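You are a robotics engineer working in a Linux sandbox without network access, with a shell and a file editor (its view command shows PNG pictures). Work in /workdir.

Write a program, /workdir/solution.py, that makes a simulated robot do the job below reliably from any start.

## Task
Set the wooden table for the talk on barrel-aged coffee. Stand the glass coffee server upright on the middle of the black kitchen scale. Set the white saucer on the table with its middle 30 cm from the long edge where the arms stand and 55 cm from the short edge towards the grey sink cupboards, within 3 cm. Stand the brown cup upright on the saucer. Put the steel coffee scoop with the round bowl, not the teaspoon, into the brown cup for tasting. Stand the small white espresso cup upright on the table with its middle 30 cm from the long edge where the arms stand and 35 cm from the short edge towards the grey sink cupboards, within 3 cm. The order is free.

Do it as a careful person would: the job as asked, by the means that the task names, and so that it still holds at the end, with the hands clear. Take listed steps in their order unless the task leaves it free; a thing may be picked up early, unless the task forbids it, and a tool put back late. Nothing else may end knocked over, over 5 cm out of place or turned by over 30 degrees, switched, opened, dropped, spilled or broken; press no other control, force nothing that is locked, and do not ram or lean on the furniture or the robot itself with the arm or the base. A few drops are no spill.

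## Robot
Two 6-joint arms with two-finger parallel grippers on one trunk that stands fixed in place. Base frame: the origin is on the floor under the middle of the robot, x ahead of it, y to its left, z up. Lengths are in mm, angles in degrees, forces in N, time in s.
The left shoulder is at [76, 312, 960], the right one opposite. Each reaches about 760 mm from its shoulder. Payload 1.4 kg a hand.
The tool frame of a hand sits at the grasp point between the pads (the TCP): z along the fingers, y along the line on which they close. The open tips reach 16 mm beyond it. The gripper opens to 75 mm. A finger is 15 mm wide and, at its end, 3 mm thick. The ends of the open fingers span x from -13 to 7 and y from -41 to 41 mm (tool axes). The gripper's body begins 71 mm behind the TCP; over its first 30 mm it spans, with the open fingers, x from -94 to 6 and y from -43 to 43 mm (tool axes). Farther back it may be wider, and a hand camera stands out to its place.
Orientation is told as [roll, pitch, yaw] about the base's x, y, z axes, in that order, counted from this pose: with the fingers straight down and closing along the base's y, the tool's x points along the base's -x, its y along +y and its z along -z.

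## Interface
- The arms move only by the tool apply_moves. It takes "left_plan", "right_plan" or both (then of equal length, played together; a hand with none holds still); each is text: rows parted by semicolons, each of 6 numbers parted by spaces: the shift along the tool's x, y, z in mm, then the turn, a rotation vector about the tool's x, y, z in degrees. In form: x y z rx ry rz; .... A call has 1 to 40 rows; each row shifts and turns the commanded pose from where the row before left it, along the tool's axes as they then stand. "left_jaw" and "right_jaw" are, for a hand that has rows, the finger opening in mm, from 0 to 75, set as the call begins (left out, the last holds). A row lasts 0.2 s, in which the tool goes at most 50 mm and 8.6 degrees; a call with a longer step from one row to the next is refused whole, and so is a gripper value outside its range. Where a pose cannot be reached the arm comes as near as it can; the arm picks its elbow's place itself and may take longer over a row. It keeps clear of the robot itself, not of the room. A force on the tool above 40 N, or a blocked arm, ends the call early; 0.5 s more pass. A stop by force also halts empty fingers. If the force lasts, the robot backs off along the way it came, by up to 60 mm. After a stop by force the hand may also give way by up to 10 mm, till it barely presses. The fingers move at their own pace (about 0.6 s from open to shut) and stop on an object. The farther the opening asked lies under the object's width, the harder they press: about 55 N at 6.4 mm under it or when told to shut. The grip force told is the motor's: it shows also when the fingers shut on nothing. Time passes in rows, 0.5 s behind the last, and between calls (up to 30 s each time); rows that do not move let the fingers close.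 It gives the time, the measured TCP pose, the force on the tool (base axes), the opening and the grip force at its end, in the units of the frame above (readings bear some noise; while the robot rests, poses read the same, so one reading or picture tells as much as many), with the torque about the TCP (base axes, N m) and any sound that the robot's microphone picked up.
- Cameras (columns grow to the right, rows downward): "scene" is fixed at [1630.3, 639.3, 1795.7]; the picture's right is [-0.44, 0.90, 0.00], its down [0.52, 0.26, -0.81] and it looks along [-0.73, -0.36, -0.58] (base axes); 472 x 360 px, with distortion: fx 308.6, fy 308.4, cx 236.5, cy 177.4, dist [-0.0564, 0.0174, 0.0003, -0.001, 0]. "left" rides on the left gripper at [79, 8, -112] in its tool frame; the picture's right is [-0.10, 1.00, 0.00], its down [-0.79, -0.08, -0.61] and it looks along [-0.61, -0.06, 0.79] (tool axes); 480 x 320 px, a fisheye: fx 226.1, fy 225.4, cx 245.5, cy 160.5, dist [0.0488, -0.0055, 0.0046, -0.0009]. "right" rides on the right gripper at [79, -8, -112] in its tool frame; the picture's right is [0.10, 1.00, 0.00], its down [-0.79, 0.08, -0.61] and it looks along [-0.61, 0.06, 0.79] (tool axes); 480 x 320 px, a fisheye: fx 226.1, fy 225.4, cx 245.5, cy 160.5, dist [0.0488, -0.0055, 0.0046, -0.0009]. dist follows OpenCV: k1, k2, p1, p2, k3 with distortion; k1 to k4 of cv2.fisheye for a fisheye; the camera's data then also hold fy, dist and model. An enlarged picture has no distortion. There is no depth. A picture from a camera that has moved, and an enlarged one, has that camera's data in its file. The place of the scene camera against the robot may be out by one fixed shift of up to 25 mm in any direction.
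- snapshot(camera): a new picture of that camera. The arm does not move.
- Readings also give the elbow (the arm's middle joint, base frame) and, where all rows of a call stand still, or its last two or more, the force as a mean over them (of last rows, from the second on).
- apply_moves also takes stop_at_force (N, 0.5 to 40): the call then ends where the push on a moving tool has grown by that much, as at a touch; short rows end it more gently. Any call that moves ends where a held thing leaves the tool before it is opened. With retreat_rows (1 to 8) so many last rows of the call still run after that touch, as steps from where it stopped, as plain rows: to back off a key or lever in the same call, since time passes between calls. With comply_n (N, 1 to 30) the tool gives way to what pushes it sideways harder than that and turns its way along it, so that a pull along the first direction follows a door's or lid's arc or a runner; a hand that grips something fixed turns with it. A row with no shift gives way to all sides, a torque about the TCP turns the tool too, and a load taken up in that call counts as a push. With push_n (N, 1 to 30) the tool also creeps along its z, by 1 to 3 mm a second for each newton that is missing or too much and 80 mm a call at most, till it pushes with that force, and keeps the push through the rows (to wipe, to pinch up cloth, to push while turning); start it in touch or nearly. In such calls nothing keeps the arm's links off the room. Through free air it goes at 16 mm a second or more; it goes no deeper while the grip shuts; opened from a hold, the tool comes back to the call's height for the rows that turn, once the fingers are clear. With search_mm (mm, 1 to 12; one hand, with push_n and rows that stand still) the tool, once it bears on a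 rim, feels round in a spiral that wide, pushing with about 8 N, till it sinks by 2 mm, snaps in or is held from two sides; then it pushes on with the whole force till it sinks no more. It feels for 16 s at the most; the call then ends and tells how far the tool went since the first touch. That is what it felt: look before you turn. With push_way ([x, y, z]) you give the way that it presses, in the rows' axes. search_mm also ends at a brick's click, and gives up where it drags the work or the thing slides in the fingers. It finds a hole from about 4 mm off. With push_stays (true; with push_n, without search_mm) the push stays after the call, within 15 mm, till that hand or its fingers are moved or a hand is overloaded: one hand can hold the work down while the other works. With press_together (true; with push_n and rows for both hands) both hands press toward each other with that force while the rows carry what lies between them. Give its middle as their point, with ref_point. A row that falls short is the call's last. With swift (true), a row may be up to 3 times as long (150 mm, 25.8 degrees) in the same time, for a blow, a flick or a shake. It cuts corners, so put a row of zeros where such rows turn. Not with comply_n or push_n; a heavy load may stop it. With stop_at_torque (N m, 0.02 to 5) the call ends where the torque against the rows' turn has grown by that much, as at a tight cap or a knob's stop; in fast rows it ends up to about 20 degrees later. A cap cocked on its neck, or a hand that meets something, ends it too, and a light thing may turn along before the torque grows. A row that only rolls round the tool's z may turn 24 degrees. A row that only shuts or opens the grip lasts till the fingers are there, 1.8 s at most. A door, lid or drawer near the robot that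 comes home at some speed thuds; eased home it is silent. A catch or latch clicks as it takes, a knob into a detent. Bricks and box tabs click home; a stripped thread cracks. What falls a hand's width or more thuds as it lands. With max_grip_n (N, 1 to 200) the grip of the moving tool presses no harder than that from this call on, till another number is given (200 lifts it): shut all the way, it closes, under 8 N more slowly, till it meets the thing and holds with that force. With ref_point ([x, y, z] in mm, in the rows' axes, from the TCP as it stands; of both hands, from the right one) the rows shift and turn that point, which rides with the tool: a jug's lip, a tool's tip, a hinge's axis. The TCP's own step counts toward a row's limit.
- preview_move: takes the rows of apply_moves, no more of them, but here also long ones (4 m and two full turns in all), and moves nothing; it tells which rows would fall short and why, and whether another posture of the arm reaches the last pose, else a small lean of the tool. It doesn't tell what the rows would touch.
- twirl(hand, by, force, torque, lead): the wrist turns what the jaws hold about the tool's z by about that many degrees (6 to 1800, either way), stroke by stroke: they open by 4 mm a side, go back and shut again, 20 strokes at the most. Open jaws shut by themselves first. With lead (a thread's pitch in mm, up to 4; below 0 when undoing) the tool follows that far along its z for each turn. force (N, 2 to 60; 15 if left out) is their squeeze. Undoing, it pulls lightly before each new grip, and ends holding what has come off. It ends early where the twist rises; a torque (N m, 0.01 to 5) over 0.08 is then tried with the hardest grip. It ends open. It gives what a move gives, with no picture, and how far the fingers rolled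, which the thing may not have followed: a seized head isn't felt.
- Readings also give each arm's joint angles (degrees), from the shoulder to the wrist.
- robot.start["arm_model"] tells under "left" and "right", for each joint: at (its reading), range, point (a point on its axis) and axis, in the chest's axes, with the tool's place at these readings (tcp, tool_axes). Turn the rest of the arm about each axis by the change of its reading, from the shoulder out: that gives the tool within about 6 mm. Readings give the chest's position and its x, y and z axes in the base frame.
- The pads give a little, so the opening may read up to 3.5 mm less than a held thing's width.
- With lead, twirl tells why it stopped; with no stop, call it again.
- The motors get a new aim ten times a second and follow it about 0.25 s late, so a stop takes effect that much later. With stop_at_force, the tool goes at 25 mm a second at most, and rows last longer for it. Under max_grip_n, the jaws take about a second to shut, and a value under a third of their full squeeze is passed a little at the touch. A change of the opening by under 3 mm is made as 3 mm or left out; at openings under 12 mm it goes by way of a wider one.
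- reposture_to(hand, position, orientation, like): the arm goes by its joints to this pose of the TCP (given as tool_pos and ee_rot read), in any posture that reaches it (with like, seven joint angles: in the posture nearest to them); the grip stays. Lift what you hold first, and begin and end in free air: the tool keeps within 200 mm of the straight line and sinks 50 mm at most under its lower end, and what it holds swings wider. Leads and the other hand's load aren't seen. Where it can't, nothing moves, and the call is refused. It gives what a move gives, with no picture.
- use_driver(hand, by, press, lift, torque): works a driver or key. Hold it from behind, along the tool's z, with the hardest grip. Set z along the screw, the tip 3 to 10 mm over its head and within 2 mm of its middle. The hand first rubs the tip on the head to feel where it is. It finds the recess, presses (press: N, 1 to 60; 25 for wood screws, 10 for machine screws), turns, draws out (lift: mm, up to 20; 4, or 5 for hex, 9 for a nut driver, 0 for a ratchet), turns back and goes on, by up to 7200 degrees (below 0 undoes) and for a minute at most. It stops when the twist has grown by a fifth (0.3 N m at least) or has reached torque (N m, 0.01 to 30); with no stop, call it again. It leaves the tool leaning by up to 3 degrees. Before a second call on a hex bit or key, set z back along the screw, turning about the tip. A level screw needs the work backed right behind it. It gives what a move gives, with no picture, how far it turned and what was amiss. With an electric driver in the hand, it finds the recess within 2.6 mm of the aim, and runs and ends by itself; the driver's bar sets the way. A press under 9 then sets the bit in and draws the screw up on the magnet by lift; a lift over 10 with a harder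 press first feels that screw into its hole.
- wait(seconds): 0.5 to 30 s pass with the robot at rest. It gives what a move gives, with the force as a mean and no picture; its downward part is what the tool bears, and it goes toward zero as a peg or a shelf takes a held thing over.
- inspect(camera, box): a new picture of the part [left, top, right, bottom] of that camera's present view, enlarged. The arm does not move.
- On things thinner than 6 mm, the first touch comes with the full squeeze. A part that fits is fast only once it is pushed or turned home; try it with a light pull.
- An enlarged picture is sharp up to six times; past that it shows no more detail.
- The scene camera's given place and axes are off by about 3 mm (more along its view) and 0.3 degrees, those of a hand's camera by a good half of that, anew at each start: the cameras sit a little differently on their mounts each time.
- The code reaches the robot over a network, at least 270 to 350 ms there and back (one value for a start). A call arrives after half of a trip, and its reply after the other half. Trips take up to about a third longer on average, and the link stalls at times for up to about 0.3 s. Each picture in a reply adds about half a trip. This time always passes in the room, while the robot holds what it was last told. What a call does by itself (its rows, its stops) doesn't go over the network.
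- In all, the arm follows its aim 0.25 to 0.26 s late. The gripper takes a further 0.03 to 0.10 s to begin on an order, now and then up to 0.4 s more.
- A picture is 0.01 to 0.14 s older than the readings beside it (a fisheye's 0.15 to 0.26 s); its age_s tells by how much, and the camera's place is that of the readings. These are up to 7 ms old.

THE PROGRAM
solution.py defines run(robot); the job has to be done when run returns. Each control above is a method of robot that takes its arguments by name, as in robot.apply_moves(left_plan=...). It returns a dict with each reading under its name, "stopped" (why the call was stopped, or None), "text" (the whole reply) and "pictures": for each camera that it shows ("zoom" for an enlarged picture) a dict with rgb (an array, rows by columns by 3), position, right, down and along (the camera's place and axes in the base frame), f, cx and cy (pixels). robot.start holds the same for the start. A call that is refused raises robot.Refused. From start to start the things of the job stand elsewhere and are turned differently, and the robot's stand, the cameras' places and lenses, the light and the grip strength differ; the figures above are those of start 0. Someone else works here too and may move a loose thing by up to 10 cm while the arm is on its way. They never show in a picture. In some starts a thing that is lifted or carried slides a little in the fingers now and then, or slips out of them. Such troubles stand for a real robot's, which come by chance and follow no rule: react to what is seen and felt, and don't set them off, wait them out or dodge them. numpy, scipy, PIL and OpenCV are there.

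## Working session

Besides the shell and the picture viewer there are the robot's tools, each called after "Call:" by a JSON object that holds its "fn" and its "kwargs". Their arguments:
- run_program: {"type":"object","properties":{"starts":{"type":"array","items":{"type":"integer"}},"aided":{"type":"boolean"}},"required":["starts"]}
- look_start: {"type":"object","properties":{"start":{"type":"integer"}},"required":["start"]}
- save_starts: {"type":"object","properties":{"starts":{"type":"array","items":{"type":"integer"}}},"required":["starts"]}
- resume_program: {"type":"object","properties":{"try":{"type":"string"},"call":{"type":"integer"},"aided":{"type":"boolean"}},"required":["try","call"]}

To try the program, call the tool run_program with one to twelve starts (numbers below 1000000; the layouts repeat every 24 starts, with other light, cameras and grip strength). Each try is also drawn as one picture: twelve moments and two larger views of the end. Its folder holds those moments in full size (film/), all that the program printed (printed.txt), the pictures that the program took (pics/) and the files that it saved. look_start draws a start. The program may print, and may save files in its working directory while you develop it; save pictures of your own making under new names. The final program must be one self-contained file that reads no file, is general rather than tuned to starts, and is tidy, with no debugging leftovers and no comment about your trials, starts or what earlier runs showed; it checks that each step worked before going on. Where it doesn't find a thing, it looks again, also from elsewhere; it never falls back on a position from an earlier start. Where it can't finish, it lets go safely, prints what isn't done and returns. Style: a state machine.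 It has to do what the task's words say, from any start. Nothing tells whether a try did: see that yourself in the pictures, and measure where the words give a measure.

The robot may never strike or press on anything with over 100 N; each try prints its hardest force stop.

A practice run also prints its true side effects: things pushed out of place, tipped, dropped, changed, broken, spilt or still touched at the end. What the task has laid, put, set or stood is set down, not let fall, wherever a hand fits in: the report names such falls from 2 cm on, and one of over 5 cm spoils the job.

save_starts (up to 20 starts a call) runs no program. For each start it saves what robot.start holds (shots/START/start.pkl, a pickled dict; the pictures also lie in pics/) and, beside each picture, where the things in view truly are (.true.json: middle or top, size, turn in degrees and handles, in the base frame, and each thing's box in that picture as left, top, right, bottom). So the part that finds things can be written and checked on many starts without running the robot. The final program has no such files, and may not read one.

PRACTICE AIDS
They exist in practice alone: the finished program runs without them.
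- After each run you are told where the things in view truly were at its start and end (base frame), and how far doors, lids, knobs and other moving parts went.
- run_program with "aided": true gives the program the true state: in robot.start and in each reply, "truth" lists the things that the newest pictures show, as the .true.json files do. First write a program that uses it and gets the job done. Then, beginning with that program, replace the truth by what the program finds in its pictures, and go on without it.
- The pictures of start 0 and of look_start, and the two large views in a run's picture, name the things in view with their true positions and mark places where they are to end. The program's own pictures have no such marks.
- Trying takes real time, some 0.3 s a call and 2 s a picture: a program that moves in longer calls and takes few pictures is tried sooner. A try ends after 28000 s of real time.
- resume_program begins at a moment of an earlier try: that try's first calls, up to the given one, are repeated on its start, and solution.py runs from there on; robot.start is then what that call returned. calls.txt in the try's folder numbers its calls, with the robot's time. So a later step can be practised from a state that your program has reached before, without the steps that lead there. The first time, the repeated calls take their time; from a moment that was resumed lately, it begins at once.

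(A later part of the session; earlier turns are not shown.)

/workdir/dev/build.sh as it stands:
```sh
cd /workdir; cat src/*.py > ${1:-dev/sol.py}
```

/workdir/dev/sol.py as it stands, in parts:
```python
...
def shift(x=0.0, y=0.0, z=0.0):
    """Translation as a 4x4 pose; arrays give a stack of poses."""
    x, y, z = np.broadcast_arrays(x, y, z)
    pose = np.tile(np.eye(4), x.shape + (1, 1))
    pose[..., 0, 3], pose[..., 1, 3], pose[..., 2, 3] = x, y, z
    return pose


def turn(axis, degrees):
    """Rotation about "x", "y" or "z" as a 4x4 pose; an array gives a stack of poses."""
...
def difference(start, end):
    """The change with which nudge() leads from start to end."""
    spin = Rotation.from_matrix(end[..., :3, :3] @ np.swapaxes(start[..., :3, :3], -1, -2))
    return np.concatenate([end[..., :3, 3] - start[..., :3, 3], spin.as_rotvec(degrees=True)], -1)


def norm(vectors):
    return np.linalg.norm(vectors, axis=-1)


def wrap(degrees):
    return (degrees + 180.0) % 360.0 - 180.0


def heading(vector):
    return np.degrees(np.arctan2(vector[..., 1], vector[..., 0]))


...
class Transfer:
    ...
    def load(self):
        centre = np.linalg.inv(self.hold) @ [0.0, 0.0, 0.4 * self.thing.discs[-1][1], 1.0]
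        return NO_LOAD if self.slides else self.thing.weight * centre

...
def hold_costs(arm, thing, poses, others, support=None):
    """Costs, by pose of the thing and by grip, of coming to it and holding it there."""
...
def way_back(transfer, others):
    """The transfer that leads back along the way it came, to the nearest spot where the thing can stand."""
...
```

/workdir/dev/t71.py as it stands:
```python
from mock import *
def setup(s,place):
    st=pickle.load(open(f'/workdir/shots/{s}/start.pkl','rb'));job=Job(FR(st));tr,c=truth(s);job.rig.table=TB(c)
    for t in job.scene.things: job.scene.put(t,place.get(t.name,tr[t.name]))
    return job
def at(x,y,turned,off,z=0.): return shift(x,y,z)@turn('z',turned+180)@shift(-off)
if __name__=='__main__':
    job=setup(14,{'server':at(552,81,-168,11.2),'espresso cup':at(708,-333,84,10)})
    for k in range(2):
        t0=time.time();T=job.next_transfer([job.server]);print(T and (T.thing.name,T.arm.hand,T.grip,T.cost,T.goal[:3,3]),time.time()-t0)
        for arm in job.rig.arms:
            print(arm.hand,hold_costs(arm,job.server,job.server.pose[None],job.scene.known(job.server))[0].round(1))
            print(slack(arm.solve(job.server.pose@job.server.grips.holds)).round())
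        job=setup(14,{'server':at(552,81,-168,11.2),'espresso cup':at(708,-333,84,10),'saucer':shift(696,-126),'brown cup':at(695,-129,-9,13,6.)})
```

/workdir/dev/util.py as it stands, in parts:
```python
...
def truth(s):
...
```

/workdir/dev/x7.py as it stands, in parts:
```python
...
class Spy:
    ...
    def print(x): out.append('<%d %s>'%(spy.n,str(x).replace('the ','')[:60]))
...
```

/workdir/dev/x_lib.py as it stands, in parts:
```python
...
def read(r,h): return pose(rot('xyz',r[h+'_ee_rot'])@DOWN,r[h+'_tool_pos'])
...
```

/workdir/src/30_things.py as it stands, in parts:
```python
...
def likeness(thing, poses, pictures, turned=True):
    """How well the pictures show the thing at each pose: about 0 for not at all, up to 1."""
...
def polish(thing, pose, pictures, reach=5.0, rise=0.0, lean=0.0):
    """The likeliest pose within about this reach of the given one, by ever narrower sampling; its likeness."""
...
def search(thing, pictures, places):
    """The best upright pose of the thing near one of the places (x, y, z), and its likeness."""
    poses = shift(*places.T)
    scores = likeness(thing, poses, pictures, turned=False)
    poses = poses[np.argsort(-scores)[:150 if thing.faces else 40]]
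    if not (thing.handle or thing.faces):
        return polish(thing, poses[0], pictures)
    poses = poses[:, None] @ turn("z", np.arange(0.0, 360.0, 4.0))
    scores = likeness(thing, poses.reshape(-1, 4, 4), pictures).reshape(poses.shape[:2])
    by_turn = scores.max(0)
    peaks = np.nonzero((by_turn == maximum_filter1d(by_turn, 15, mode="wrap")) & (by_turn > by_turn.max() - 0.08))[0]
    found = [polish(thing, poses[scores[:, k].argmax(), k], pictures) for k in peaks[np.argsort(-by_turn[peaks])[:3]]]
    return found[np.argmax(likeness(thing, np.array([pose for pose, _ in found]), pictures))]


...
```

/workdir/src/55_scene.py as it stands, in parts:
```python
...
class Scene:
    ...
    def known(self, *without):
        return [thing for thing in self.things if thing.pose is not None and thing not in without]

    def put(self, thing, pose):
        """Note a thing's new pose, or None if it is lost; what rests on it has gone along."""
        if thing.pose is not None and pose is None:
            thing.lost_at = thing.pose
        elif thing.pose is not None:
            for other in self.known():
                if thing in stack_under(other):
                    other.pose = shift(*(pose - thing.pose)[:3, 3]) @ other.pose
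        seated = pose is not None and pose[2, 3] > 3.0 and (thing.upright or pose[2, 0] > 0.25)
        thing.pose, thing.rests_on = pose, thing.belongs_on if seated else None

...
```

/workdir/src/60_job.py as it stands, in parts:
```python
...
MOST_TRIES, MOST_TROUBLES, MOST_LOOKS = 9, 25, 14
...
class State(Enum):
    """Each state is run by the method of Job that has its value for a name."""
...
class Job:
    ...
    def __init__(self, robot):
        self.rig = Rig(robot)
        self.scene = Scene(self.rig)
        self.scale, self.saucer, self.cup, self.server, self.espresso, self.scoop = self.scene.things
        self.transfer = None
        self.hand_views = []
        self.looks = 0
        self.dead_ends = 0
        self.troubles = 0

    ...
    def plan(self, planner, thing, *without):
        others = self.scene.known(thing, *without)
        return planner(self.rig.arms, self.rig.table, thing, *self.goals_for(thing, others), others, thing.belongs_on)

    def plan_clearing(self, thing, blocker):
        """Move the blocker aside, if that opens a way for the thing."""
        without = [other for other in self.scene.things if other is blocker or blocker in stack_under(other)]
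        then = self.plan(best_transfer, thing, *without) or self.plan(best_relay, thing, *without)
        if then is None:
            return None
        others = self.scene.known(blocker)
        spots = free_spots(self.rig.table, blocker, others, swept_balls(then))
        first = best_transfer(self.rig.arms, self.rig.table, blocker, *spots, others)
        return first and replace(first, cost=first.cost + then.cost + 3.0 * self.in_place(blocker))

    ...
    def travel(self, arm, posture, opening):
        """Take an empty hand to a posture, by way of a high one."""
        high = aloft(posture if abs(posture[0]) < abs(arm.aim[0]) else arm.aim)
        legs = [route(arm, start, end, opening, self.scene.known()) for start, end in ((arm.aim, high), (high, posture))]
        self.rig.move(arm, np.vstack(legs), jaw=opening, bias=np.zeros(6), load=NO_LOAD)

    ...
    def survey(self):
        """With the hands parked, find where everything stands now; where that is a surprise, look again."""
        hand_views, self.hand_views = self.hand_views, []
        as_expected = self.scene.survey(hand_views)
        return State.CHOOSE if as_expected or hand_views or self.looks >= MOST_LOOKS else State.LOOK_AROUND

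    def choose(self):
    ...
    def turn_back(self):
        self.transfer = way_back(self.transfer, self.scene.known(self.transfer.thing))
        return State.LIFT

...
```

```bash
cd /workdir/dev; cat > t78.py <<'E'
from util import *
O=pickle.load(open('ca.pkl','rb'))+pickle.load(open('cb.pkl','rb'));print(len(O))
def common(C,c): return c['body']+.5*(c['a']-.3*c['s'])/max(.5,max(x['s'] for x in C))
rules=dict(first=lambda C,c:c['first'],own=lambda C,c:c['own'],common=common,mean=lambda C,c:c['own']+common(C,c),top=lambda C,c:c['body']+.5*(c['a']-.3*c['s'])/c['top'],
  geo=lambda C,c:c['body']+.5*(c['a']-.3*c['s'])/np.sqrt(max(c['s'],.5)*c['top']))
for key in('batch','geo','half','own'):
    for rn,rule in rules.items():
        bad=[];low=0
        for run,n,name,T,R in O:
            C=R[key];c=max(C,key=lambda c:rule(C,c));d=difference(T,c['P'])
            if abs(d[5])>12: bad.append('%s:%d%s%.0f'%(run[2:3]+run[9:],n,name[0],d[5]))
            low+=c['own']<.4
        print(key,rn,len(bad),low,' '.join(bad)[:190])
E
python3 t78.py
```

```text
486
batch first 8 5 510:33e-126 510:332e-118 775:39b-133 66:31s-64 66:520s-50 63:326b147 612:492s-52 58:293s-40
batch own 3 5 56:465s-48 775:39b-133 66:520s-50
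batch common 4 5 56:465s-48 54:342e146 775:39b-133 66:520s-50
batch mean 3 5 56:465s-48 775:39b-133 66:520s-50
batch top 6 5 56:465s-48 54:342e146 519:100s-176 775:39b-133 66:520s-50 517:326s-156
batch geo 3 5 56:465s-48 775:39b-133 66:520s-50
geo first 7 5 683:508b-53 510:33e-126 510:332e-118 775:39b-133 66:520s-50 612:492s-52 58:293s-40
geo own 3 5 56:465s-48 775:39b-133 66:520s-50
geo common 4 5 56:465s-48 54:342e146 775:39b-133 66:520s-50
geo mean 3 5 56:465s-48 775:39b-133 66:520s-50
geo top 6 5 56:465s-48 54:342e146 519:100s-176 775:39b-133 66:520s-50 517:326s-156
geo geo 3 5 56:465s-48 775:39b-133 66:520s-50
half first 7 6 510:33e-126 510:332e-118 775:39b-133 66:520s-50 63:326b147 612:492s-52 58:293s-40
half own 3 6 56:465s-48 775:39b-133 66:520s-50
half common 4 6 56:465s-48 54:342e146 775:39b-133 66:520s-50
half mean 3 6 56:465s-48 775:39b-133 66:520s-50
half top 6 6 56:465s-48 54:342e146 519:100s-176 775:39b-133 66:520s-50 517:326s-156
half geo 3 6 56:465s-48 775:39b-133 66:520s-50
own first 9 6 683:257b13 683:508b-53 510:33e-126 510:332e-118 779:274e-51 775:39b-133 66:520s-50 63:326b66 612:492s-52
own own 5 6 683:257b13 683:508b-53 56:465s-48 775:39b-133 66:520s-50
own common 7 6 683:257b-54 683:508b-53 67:234e-64 56:465s-48 54:342e146 775:39b-133 66:520s-50
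own mean 5 6 683:257b13 683:508b-53 56:465s-48 775:39b-133 66:520s-50
own top 7 6 683:257b-54 683:508b-53 56:465s-48 54:342e146 519:100s-176 775:39b-133 66:520s-50
own geo 5 6 683:257b-54 683:508b-53 56:465s-48 775:39b-133 66:520s-50
```

```bash
cd /workdir && python3 - <<'E'
def sub(p,a,b,n=1):
    s=open(p).read();assert s.count(a)==n,(p,a,s.count(a));open(p,'w').write(s.replace(a,b))
sub('src/30_things.py','''by_turn.max() - 0.08))[0]
    found = [polish(thing, poses[scores[:, k].argmax(), k], pictures) for k in peaks[np.argsort(-by_turn[peaks])[:3]]]
    return found[np.argmax(likeness(thing, np.array([pose for pose, _ in found]), pictures))]
''','''by_turn.max() - 0.1))[0]
    found = [polish(thing, poses[scores[:, k].argmax(), k], pictures) for k in peaks[np.argsort(-by_turn[peaks])[:3]]]
    return max(found, key=lambda fit: fit[1])
''')
sub('src/55_scene.py','''    def put(self, thing, pose):''','''    def obstacles(self, *without):
        """What the arms keep clear of: the known things, and the lost ones where they were last seen."""
        return self.known(*without) + [replace(thing, pose=thing.lost_at) for thing in self.things
                                       if thing.pose is None and thing.lost_at is not None]

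    def put(self, thing, pose):''')
sub('src/60_job.py','others = self.scene.known(thing, *without)','others = self.scene.obstacles(thing, *without)')
sub('src/60_job.py','others = self.scene.known(blocker)','others = self.scene.obstacles(blocker)')
sub('src/60_job.py','opening, self.scene.known()) for','opening, self.scene.obstacles()) for')
sub('src/60_job.py','way_back(self.transfer, self.scene.known(self.transfer.thing))','way_back(self.transfer, self.scene.obstacles(self.transfer.thing))')
sub('src/60_job.py','''        self.looks = 0
''','''        self.looks = 0
        self.vain_looks = 0
''')
sub('src/60_job.py','''        """With the hands parked, find where everything stands now; where that is a surprise, look again."""
        hand_views, self.hand_views = self.hand_views, []
        as_expected = self.scene.survey(hand_views)
        return State.CHOOSE if as_expected or hand_views or self.looks >= MOST_LOOKS else State.LOOK_AROUND
''','''        """With the hands parked, find where everything stands now; after a surprise or a miss, look again."""
        hand_views, self.hand_views = self.hand_views, []
        sure = self.scene.survey(hand_views)
        if hand_views:
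            self.vain_looks = self.vain_looks + 1 if any(thing.pose is None for thing in self.scene.things) else 0
            sure = self.vain_looks not in (1, 2)
        return State.CHOOSE if sure or self.looks >= MOST_LOOKS else State.LOOK_AROUND
''')
E
bash dev/build.sh; cd dev; python3 t73.py 036_start91 server | head -1; cat > t79.py <<'E'
from t71 import *
job=setup(14,{});t=job.server;arm=job.rig.arms[0]
# reach map for the left arm, in its own polar frame: range from shoulder x handle direction relative to outward
yaws=np.arange(-180,180,10.)
for r in range(360,760,30):
    P=shift(60+r,300)@turn('z',yaws);c=hold_costs(arm,t,P,[]);n=t.grips.sliding
    print(r,''.join('L' if np.isfinite(x[n:]).any() else 's' if np.isfinite(x).any() else '.' for x in c))
print('   ',''.join('|' if y%90==0 else ' ' for y in yaws))
for s in range(24):
    tr,c=truth(s);P=tr['server'];o=[]
    for side in(1,-1):
        d=P[:2,3]-[60,300*side];o+=[norm(d),wrap(heading(P[:2,0])-heading(d))]
    g=(tr['scale']@[18,0,0,1])[:2]-[60,300];print(s,np.round(o),round(norm(g)),end=' ;  ' if s%3<2 else '\n')
E
python3 t79.py
```

```text
31 6 8 search 0.42 [ 0.1 -0.9  0.  13.9] at truth 0.80 [-1.6  4.8  1.2]
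360 LLLLLLLLLLLLLLLLsssssLLLLLLLLLLLLLLL
390 LLLLLLLLLLLLLLLLLsssLLLLLLLLLLLLLLLL
420 LLLLLLLLLLLLLLLLLsssLLLLLLLLLLLLLLLL
450 LLLLLLLLLLLLLLLLsssssLLLLLLLLLLLLLLL
480 LLLLLLLLLLLLLLLLsssssLLLLLLLLLLLLLLL
510 LLLLLLLLLLLLLLLsssssssLLLLLLLLLLLLLL
540 LLLLLLLLLLLLLLL.......LLLLLLLLLLLLLL
570 LLLLLLLLLLLLLL.........LLLLLLLLLLLLL
600 LLLLLLLLLLLLLL.........LLLLLLLLLLLLL
630 LLLLLLLLLLLLL...........LLLLLLLLLLLL
660 sLLLLLLLLLLL.............LLLLLLLLLLL
690 sLLLLLLLLLL...............LLLLLLLLLL
720 ssLLLLLLL...................LLLLLLLs
750 ...LLL.........................LLL..
    |        |        |        |        
0 [ 407. -102.  795. -149.] 632 ;  1 [492. 129. 479.  53.] 585 ;  2 [339. 174. 709. 116.] 607
3 [498.  24. 593. -42.] 628 ;  4 [ 419. -155.  541.  129.] 585 ;  5 [385.  50. 662. -14.] 641
6 [480. 114. 600.  47.] 628 ;  7 [ 650. -136.  501.  163.] 710 ;  8 [ 512. -147.  508.  141.] 571
9 [462.  69. 585.  -0.] 628 ;  10 [422. 120. 535.  43.] 555 ;  11 [361. 112. 817.  70.] 649
12 [362. -13. 697. -73.] 590 ;  13 [ 449. -161.  716.  143.] 683 ;  14 [482.  62. 562.  -8.] 679
15 [322. 158. 647.  91.] 563 ;  16 [490.  29. 479. -47.] 638 ;  17 [405.  74. 810.  29.] 647
18 [375.  -6. 714. -63.] 607 ;  19 [ 475.  -51.  464. -131.] 594 ;  20 [444.  97. 699.  39.] 640
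21 [ 368.  -93.  611. -164.] 605 ;  22 [ 376. -155.  606.  134.] 636 ;  23 [ 525.  -35.  440. -112.] 608
```

```bash
cd /workdir; ls; wc -l src/*; ls dev | head -100
```

```text
dev
pics
runs
shots
solution.py
src
src_old1
src_old2
src_old3
src_old4
src_old5
src_old6
start0
   95 src/00_head.py
  152 src/10_arm.py
  242 src/20_pics.py
   60 src/25_grips.py
  289 src/30_things.py
  149 src/40_rig.py
  313 src/50_plan.py
  168 src/55_scene.py
  390 src/60_job.py
 1858 total
Z.pkl
a.txt
all0.png
all1.png
b.txt
build.sh
ca.pkl
cb.pkl
clean_v1.py
clean_v2.py
kin0.py
lg.py
m.png
m1.png
ma.txt
mb.txt
mk.sh
mock.py
mont.py
mv.py
nl.py
o1.txt
o2.txt
plan_view.py
pv.py
ra.txt
rb.txt
rows.txt
show.py
sol.py
sol_prev.py
solution_x7.py
summ.py
t1.py
t10.py
t11.py
t12.py
t13.py
t14.py
t15.py
t16.py
t17.py
t18.py
t19.py
t2.py
t20.py
t21.py
t22.py
t3.py
t30.py
t31.py
t32.py
t33.py
t34.py
t35.py
t36.py
t37.py
t38.py
t39.py
t4.py
t40.py
t41.py
t42.py
t43.py
t44.py
t45.py
t46.py
t47.py
t48.py
t49.py
t5.py
t50.py
t51.py
t52.py
t53.pkl
t53.py
t54.py
t55.py
t6.py
t60.py
t61.py
t62.py
t63.py
t64.py
t65.py
t66.py
t67.py
t67a.txt
t67b.txt
t68.py
t69.py
t7.py
t70.py
t71.py
t72.py
t73.py
t74.py
t75.py
t76.py
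t77.py
```

```bash
cd /workdir; cat src/60_job.py
```

```text
# ---------------------------------------------------------------- the job

SAUCER_SPOT = (300.0, 550.0)
ESPRESSO_SPOT = (300.0, 350.0)
HELD_GAP = (0.5, 17.0)
SINK, CREEP = 4.0, 4.0
MOST_TRIES, MOST_TROUBLES, MOST_LOOKS = 9, 25, 14

PARKED = np.array([75.0, -30.0, 30.0, 50.0, 0.0, 0.0])
ALOFT = np.array([0.0, -8.0, -4.0, 78.0, 0.0, 0.0])
LOOKOUTS = np.array([(-10.0, -8.0, -4.0, 78.0, 0.0, 0.0), (-25.0, 10.0, -22.0, 84.0, 35.0, 90.0),
                     (-40.0, 25.0, -40.0, 84.0, 20.0, 40.0), (-5.0, 20.0, -35.0, 84.0, -30.0, -100.0)])


def mirrored(arm, joints):
    """A posture that is given for the left arm, for this arm."""
    return joints * [arm.side, 1.0, 1.0, 1.0, arm.side, arm.side]


def aloft(joints):
    """The high posture that is swung the same way as these joints."""
    return np.r_[joints[0], ALOFT[1:]]


def standing_at(point):
    """Upright poses at a point, turned every way, and their costs."""
    goals = shift(*point) @ turn("z", np.arange(0.0, 360.0, 7.5))
    return goals, np.zeros(len(goals))


def leaning_in(cup):
    """Poses of the scoop with its bowl low in the cup and its handle over the rim, and their costs."""
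    around, roll = grid(np.arange(135.0, 226.0, 7.5), np.arange(-75.0, 76.0, 15.0))
    pitch = 32.0 - 14.0 * np.cos(np.radians(roll))
    bowl = shift(*cup.pose[:3, 3]) @ turn("z", around) @ shift(-10.0, 0.0, 33.0)
    return bowl @ turn("y", -pitch) @ turn("x", roll) @ turn("y", -9.4) @ shift(z=-12.0), (roll / 75.0) ** 2


class State(Enum):
    """Each state is run by the method of Job that has its value for a name."""
    UNFOLD = "unfold"
    LOOK_AROUND = "look_around"
    SURVEY = "survey"
    CHOOSE = "choose"
    APPROACH = "approach"
    GRASP = "grasp"
    LIFT = "lift"
    WATCH = "watch"
    CARRY = "carry"
    TURN_BACK = "turn_back"
    SET_DOWN = "set_down"
    ADJUST = "adjust"
    LET_GO = "let_go"
    BACK_OFF = "back_off"
    PARK = "park"
    RECOVER = "recover"
    REPORT = "report"
    DONE = "done"


class Job:
    """The state machine; each state's method returns the next state."""

    def __init__(self, robot):
        self.rig = Rig(robot)
        self.scene = Scene(self.rig)
        self.scale, self.saucer, self.cup, self.server, self.espresso, self.scoop = self.scene.things
        self.transfer = None
        self.hand_views = []
        self.looks = 0
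        self.vain_looks = 0
        self.dead_ends = 0
        self.troubles = 0

    def run(self):
        state = State.UNFOLD
        while state is not State.DONE:
            try:
                state = getattr(self, state.value)()
            except (Interrupted, self.rig.robot.Refused) as trouble:
                print(f"{state.value}: {trouble}")
                self.troubles += 1
                state = State.RECOVER if self.troubles < 2 * MOST_TROUBLES else State.REPORT

    # ------------------------------------------------ what is left to do

    def goal_point(self, thing):
        if thing.belongs_on:
            return thing.belongs_on.seat_point
        return np.r_[self.rig.table.point(*(SAUCER_SPOT if thing is self.saucer else ESPRESSO_SPOT)), 0.0]

    def in_place(self, thing):
        """Whether the thing is where it belongs; after several tries, or under a load, a little less exactly."""
        if thing.pose is None or thing.rests_on is not thing.belongs_on:
            return False
        if thing.rests_on and thing.rests_on.pose is None:
            return False
        if thing is self.scoop:
            return True
        settled = thing.tries > 3 or any(other.rests_on is thing for other in self.scene.things)
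        return norm(thing.place - self.goal_point(thing)[:2]) < (12.0 if thing is self.cup else 15.0) * (1.6 if settled else 1.0)

    def open_tasks(self):
        return [thing for thing in self.scene.things if thing.grips and not self.in_place(thing)]

    def has_a_base(self, thing):
        """Whether all that belongs under the thing is in its place."""
        base = thing.belongs_on
        if base is self.scale:
            return base.pose is not None
        return base is None or self.in_place(base) and self.has_a_base(base)

    # ------------------------------------------------ planning

    def goals_for(self, thing, others):
        """The thing's goal poses that are clear of the others, and their costs."""
        base = thing.belongs_on
        goals, costs = leaning_in(base) if thing is self.scoop else standing_at(self.goal_point(thing))
        beside = [other for other in others
                  if other.rests_on is not thing and (base is None or other not in (base, base.rests_on))]
        costs = costs + shortfall(clearance(carry_balls(goals, thing_balls(thing)), beside), 10.0, 40.0)
        if thing is self.scoop:
            costs = costs + 2.0 * (footprint_room(thing, run_up(goals), beside) < 15.0).mean(0)
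        return goals[np.isfinite(costs)], costs[np.isfinite(costs)]

    def plan(self, planner, thing, *without):
        others = self.scene.obstacles(thing, *without)
        return planner(self.rig.arms, self.rig.table, thing, *self.goals_for(thing, others), others, thing.belongs_on)

    def plan_clearing(self, thing, blocker):
        """Move the blocker aside, if that opens a way for the thing."""
        without = [other for other in self.scene.things if other is blocker or blocker in stack_under(other)]
        then = self.plan(best_transfer, thing, *without) or self.plan(best_relay, thing, *without)
        if then is None:
            return None
        others = self.scene.obstacles(blocker)
        spots = free_spots(self.rig.table, blocker, others, swept_balls(then))
        first = best_transfer(self.rig.arms, self.rig.table, blocker, *spots, others)
        return first and replace(first, cost=first.cost + then.cost + 3.0 * self.in_place(blocker))

    def next_transfer(self, things):
        """The best move for one of these things: straight to its goal, by way of a stop, or clearing its way."""
        blockers = [thing for thing in self.scene.known(self.scale) if thing.tries < MOST_TRIES]
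        stages = ((self.plan(best_transfer, thing) for thing in things),
                  (self.plan(best_relay, thing) for thing in things),
                  (self.plan_clearing(thing, other) for thing in things for other in blockers
                   if other not in (thing, thing.belongs_on)))
        for stage in stages:
            transfers = [transfer for transfer in stage if transfer]
            if transfers:
                return min(transfers, key=lambda transfer: transfer.cost + transfer.thing.tries)
        return None

    # ------------------------------------------------ moving and checking

    def travel(self, arm, posture, opening):
        """Take an empty hand to a posture, by way of a high one."""
        high = aloft(posture if abs(posture[0]) < abs(arm.aim[0]) else arm.aim)
        legs = [route(arm, start, end, opening, self.scene.obstacles()) for start, end in ((arm.aim, high), (high, posture))]
        self.rig.move(arm, np.vstack(legs), jaw=opening, bias=np.zeros(6), load=NO_LOAD)

    def before_the_hand(self):
        """The thing's exact pose, if possible as the hand sees it; None if it has left its place."""
        thing = self.transfer.thing
        pose = self.scene.sight(thing, [self.rig.close_up(thing.place, 160.0)])
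        if pose is None or norm(pose[:2, 3] - thing.place) < STAYED:
            closer, score = polish(thing, thing.pose, [self.rig.look(self.transfer.arm)], reach=3.0, rise=2.0)
            if score > CLEARLY_SEEN:
                return closer
            if pose is not None and (pose is not thing.pose or score > FAINTLY_SEEN):
                return pose
        print(f"the {thing.name} is not before the hand")
        return None

    def check_hold(self):
        """Make sure that the thing is still in the fingers, and note where it is now."""
        thing, arm = self.transfer.thing, self.transfer.arm
        if not HELD_GAP[0] < arm.gap < HELD_GAP[1]:
            raise Interrupted(f"the {thing.name} is not in the fingers")
        self.scene.put(thing, arm.pose() @ np.linalg.inv(self.transfer.hold))
        thing.rests_on = None

    def has_slipped(self):
        """Whether the thing has shifted in the fingers, or the server hangs too low to pass onto the scale."""
        transfer, thing, arm = self.transfer, self.transfer.thing, self.transfer.arm
        if transfer.slides or norm(thing.place - transfer.goal[:2, 3]) < 45.0:
            return False
        if abs(arm.gap - transfer.gap) > 0.9:
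            return True
        if thing is not self.server or transfer.goal[2, 3] < 3.0:
            return False
        pose, score = polish(thing, thing.pose, [self.rig.look(arm)], 4.0, rise=5.0, lean=4.0)
        lowest = carry_balls(np.array([thing.pose, pose]), thing_balls(thing))[..., 2].min(-1)
        return score < BARELY_SEEN or lowest[0] - lowest[1] > thing.lift - 4.0

    # ------------------------------------------------ the states

    def unfold(self):
        """Raise both hands, park them beside the table, and measure the table."""
        for arm in self.rig.arms:
            pose = arm.pose()
            self.rig.glide(arm, shift(z=max(0.0, 125.0 - pose[2, 3])) @ pose, 44.0, most_lean=25.0)
            self.rig.move(arm, [raised(arm.aim, 20.0), mirrored(arm, PARKED)])
        self.rig.find_table()
        return State.LOOK_AROUND

    def look_around(self):
        """Look down on the table with each hand, which also finds the arms' true poses."""
        self.hand_views = []
        for arm in self.rig.arms:
            views = []
            for lookout in LOOKOUTS + [12.0 * np.sin(2.0 * self.looks), 0.0, 0.0, 0.0, 0.0, 0.0]:
                self.rig.move(arm, [mirrored(arm, lookout)], jaw=75.0)
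                views.append(self.rig.look(arm))
                self.rig.calibrate(arm, views[-1])
            self.hand_views += [self.rig.hand_picture(arm, view.shot) for view in views if arm.sightings]
            self.rig.move(arm, [aloft(mirrored(arm, ALOFT + 20.0)), mirrored(arm, PARKED)])
        self.looks += 1
        return State.SURVEY

    def survey(self):
        """With the hands parked, find where everything stands now; after a surprise or a miss, look again."""
        hand_views, self.hand_views = self.hand_views, []
        sure = self.scene.survey(hand_views)
        if hand_views:
            self.vain_looks = self.vain_looks + 1 if any(thing.pose is None for thing in self.scene.things) else 0
            sure = self.vain_looks not in (1, 2)
        return State.CHOOSE if sure or self.looks >= MOST_LOOKS else State.LOOK_AROUND

    def choose(self):
        """Pick the next move; the scoop comes last, so that its cup is not disturbed afterwards."""
        if not self.open_tasks() or self.troubles >= MOST_TROUBLES:
            return State.REPORT
        ready = [thing for thing in self.open_tasks()
                 if thing.pose is not None and thing.tries < MOST_TRIES and self.has_a_base(thing)]
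        self.transfer = (self.next_transfer([thing for thing in ready if thing is not self.scoop])
                         or self.next_transfer([thing for thing in ready if thing is self.scoop]))
        if self.transfer is None:
            self.dead_ends += 1
            return State.LOOK_AROUND if self.dead_ends < 3 else State.REPORT
        self.transfer.thing.tries += 1
        return State.APPROACH

    def approach(self):
        """Bring the open hand before the thing, making sure on the way that nothing has moved."""
        transfer, thing, arm = self.transfer, self.transfer.thing, self.transfer.arm
        entry = arm.solve_near(thing.pose @ transfer.entry)
        self.travel(arm, hovering(entry), thing.grips.opening)
        if self.scene.notice_moves(thing.place):
            return State.PARK
        self.rig.move(arm, [entry], step=25.0)
        self.rig.settle(arm, 2)
        return State.GRASP

    def grasp(self):
        """Put the fingers around the thing where the hand sees it, look once more, and shut them."""
        transfer, thing, arm = self.transfer, self.transfer.thing, self.transfer.arm
        pose = self.before_the_hand()
        if pose is None:
            return State.BACK_OFF
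        if thing is self.server:
            self.rig.glide(arm, pose @ transfer.entry, 12.0)
            self.rig.settle(arm, 1)
        self.rig.glide(arm, pose @ transfer.hold, 12.0)
        self.rig.settle(arm, 2)
        if self.before_the_hand() is None:
            return State.LET_GO
        self.rig.jaws(arm, 0.0)
        self.check_hold()
        transfer.gap = arm.gap
        return State.LIFT

    def lift(self):
        transfer, arm = self.transfer, self.transfer.arm
        if not transfer.slides:
            self.rig.move(arm, [arm.aim], load=transfer.load)
            self.rig.glide(arm, transfer.way[0] @ transfer.hold, 8.0)
            self.rig.settle(arm, 1)
        return State.WATCH

    def watch(self):
        """Between two stretches: is the thing held as it was, and does all else stand where it stood?"""
        transfer, thing = self.transfer, self.transfer.thing
        self.check_hold()
        if not transfer.returning:
            if self.has_slipped():
                print(f"the {thing.name} has slipped in the fingers")
                return State.TURN_BACK
            if self.scene.notice_moves(thing.place, thing):
                return State.TURN_BACK
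        arrived = transfer.passed == len(transfer.way) - 1
        if not transfer.slides:
            self.rig.settle(transfer.arm, 2 if arrived else 1)
        return State.SET_DOWN if arrived else State.CARRY

    def carry(self):
        transfer, arm = self.transfer, self.transfer.arm
        end = transfer.stretch_end()
        self.rig.move(arm, arm.solve_near(transfer.way[transfer.passed + 1:end + 1] @ transfer.hold), step=12.0)
        transfer.passed = end
        return State.WATCH

    def turn_back(self):
        self.transfer = way_back(self.transfer, self.scene.obstacles(self.transfer.thing))
        return State.LIFT

    def set_down(self):
        """Lower the thing until it stands, aiming a little short: the soft arm creeps outwards as it is relieved."""
        transfer, thing, arm = self.transfer, self.transfer.thing, self.transfer.arm
        transfer.lowering = True
        short = CREEP * (thing.upright and not transfer.slides) * ring(-1.0, 0.0, arm.aim[:1])[0]
        self.rig.glide(arm, shift(*short) @ shift(z=-SINK) @ transfer.goal @ transfer.hold, 6.0)
        self.rig.move(arm, [arm.aim], step=6.0, load=NO_LOAD)
        self.scene.put(thing, transfer.goal)
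        return State.LET_GO if transfer.returning or thing in (self.server, self.scoop) else State.ADJUST

    def adjust(self):
        """If the thing is seen to stand beside its goal, raise it and set it down again, aiming better."""
        transfer, thing, arm = self.transfer, self.transfer.thing, self.transfer.arm
        for _ in range(2):
            pose, score = polish(thing, thing.pose, self.scene.views_of(thing, [self.rig.close_up(thing.place)]), 8.0)
            miss = thing.place - pose[:2, 3]
            if score < CLEARLY_SEEN or norm(miss) < 7.0:
                break
            tool, up, across = arm.pose(arm.aim), shift(z=SINK + thing.lift), shift(*0.7 * miss)
            self.rig.move(arm, [arm.aim], load=transfer.load)
            self.rig.glide(arm, up @ tool, 8.0)
            self.rig.glide(arm, across @ up @ tool, 8.0)
            self.rig.settle(arm, 1)
            self.rig.glide(arm, across @ tool, 6.0)
            self.rig.move(arm, [arm.aim], step=6.0, load=NO_LOAD)
        return State.LET_GO

    def let_go(self):
        """Open the fingers, go to the height at which the thing stands free, and back out the way they came in."""
        transfer, arm = self.transfer, self.transfer.arm
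        transfer.gap = None
        self.rig.jaws(arm, transfer.thing.grips.opening)
        tool = arm.pose(arm.aim)
        if transfer.lowering:
            tool[2, 3] = (transfer.goal @ transfer.hold)[2, 3]
        self.rig.glide(arm, tool, 6.0)
        self.rig.glide(arm, tool @ np.linalg.inv(transfer.hold) @ transfer.entry, 10.0)
        return State.BACK_OFF

    def back_off(self):
        arm = self.transfer.arm
        self.rig.move(arm, [hovering(arm.aim)], step=25.0, bias=np.zeros(6), load=NO_LOAD)
        return State.PARK

    def park(self):
        """Take the hands out of the way; after a transfer that did not go as planned, look around."""
        transfer, self.transfer = self.transfer, None
        for arm in self.rig.arms:
            if abs(arm.aim - mirrored(arm, PARKED)).max() > 1.0:
                self.travel(arm, mirrored(arm, PARKED), max(arm.gap, 26.0))
        as_planned = transfer is not None and transfer.lowering and not transfer.returning
        return State.SURVEY if as_planned or self.looks >= MOST_LOOKS else State.LOOK_AROUND

    def recover(self):
        """After a stop or a failed check: put down what is still held, and get the hand clear."""
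        transfer = self.transfer
        if transfer is None:
            return State.UNFOLD if self.rig.table is None else State.PARK
        thing, arm = transfer.thing, transfer.arm
        thing.grips.costs[transfer.grip] += 0.5
        if transfer.gap is None or transfer.lowering:
            return State.LET_GO
        pose = arm.pose() @ np.linalg.inv(transfer.hold)
        below = level_under(pose)
        if not HELD_GAP[0] < arm.gap < HELD_GAP[1]:
            self.scene.put(thing, below)
            if not thing.upright:
                self.scene.put(thing, None)
            return State.LET_GO
        if thing.upright and norm(difference(below, transfer.goal)[:2]) < 20.0:
            return State.SET_DOWN
        if not transfer.returning:
            return State.TURN_BACK
        transfer.goal = below if thing.upright else shift(z=-pose[2, 3]) @ pose
        return State.SET_DOWN

    def report(self):
        for thing in self.open_tasks():
            print(f"not done: the {thing.name} " + ("was not found" if thing.pose is None else "is not in its place"))
        return State.DONE


def run(robot):
    Job(robot).run()
```

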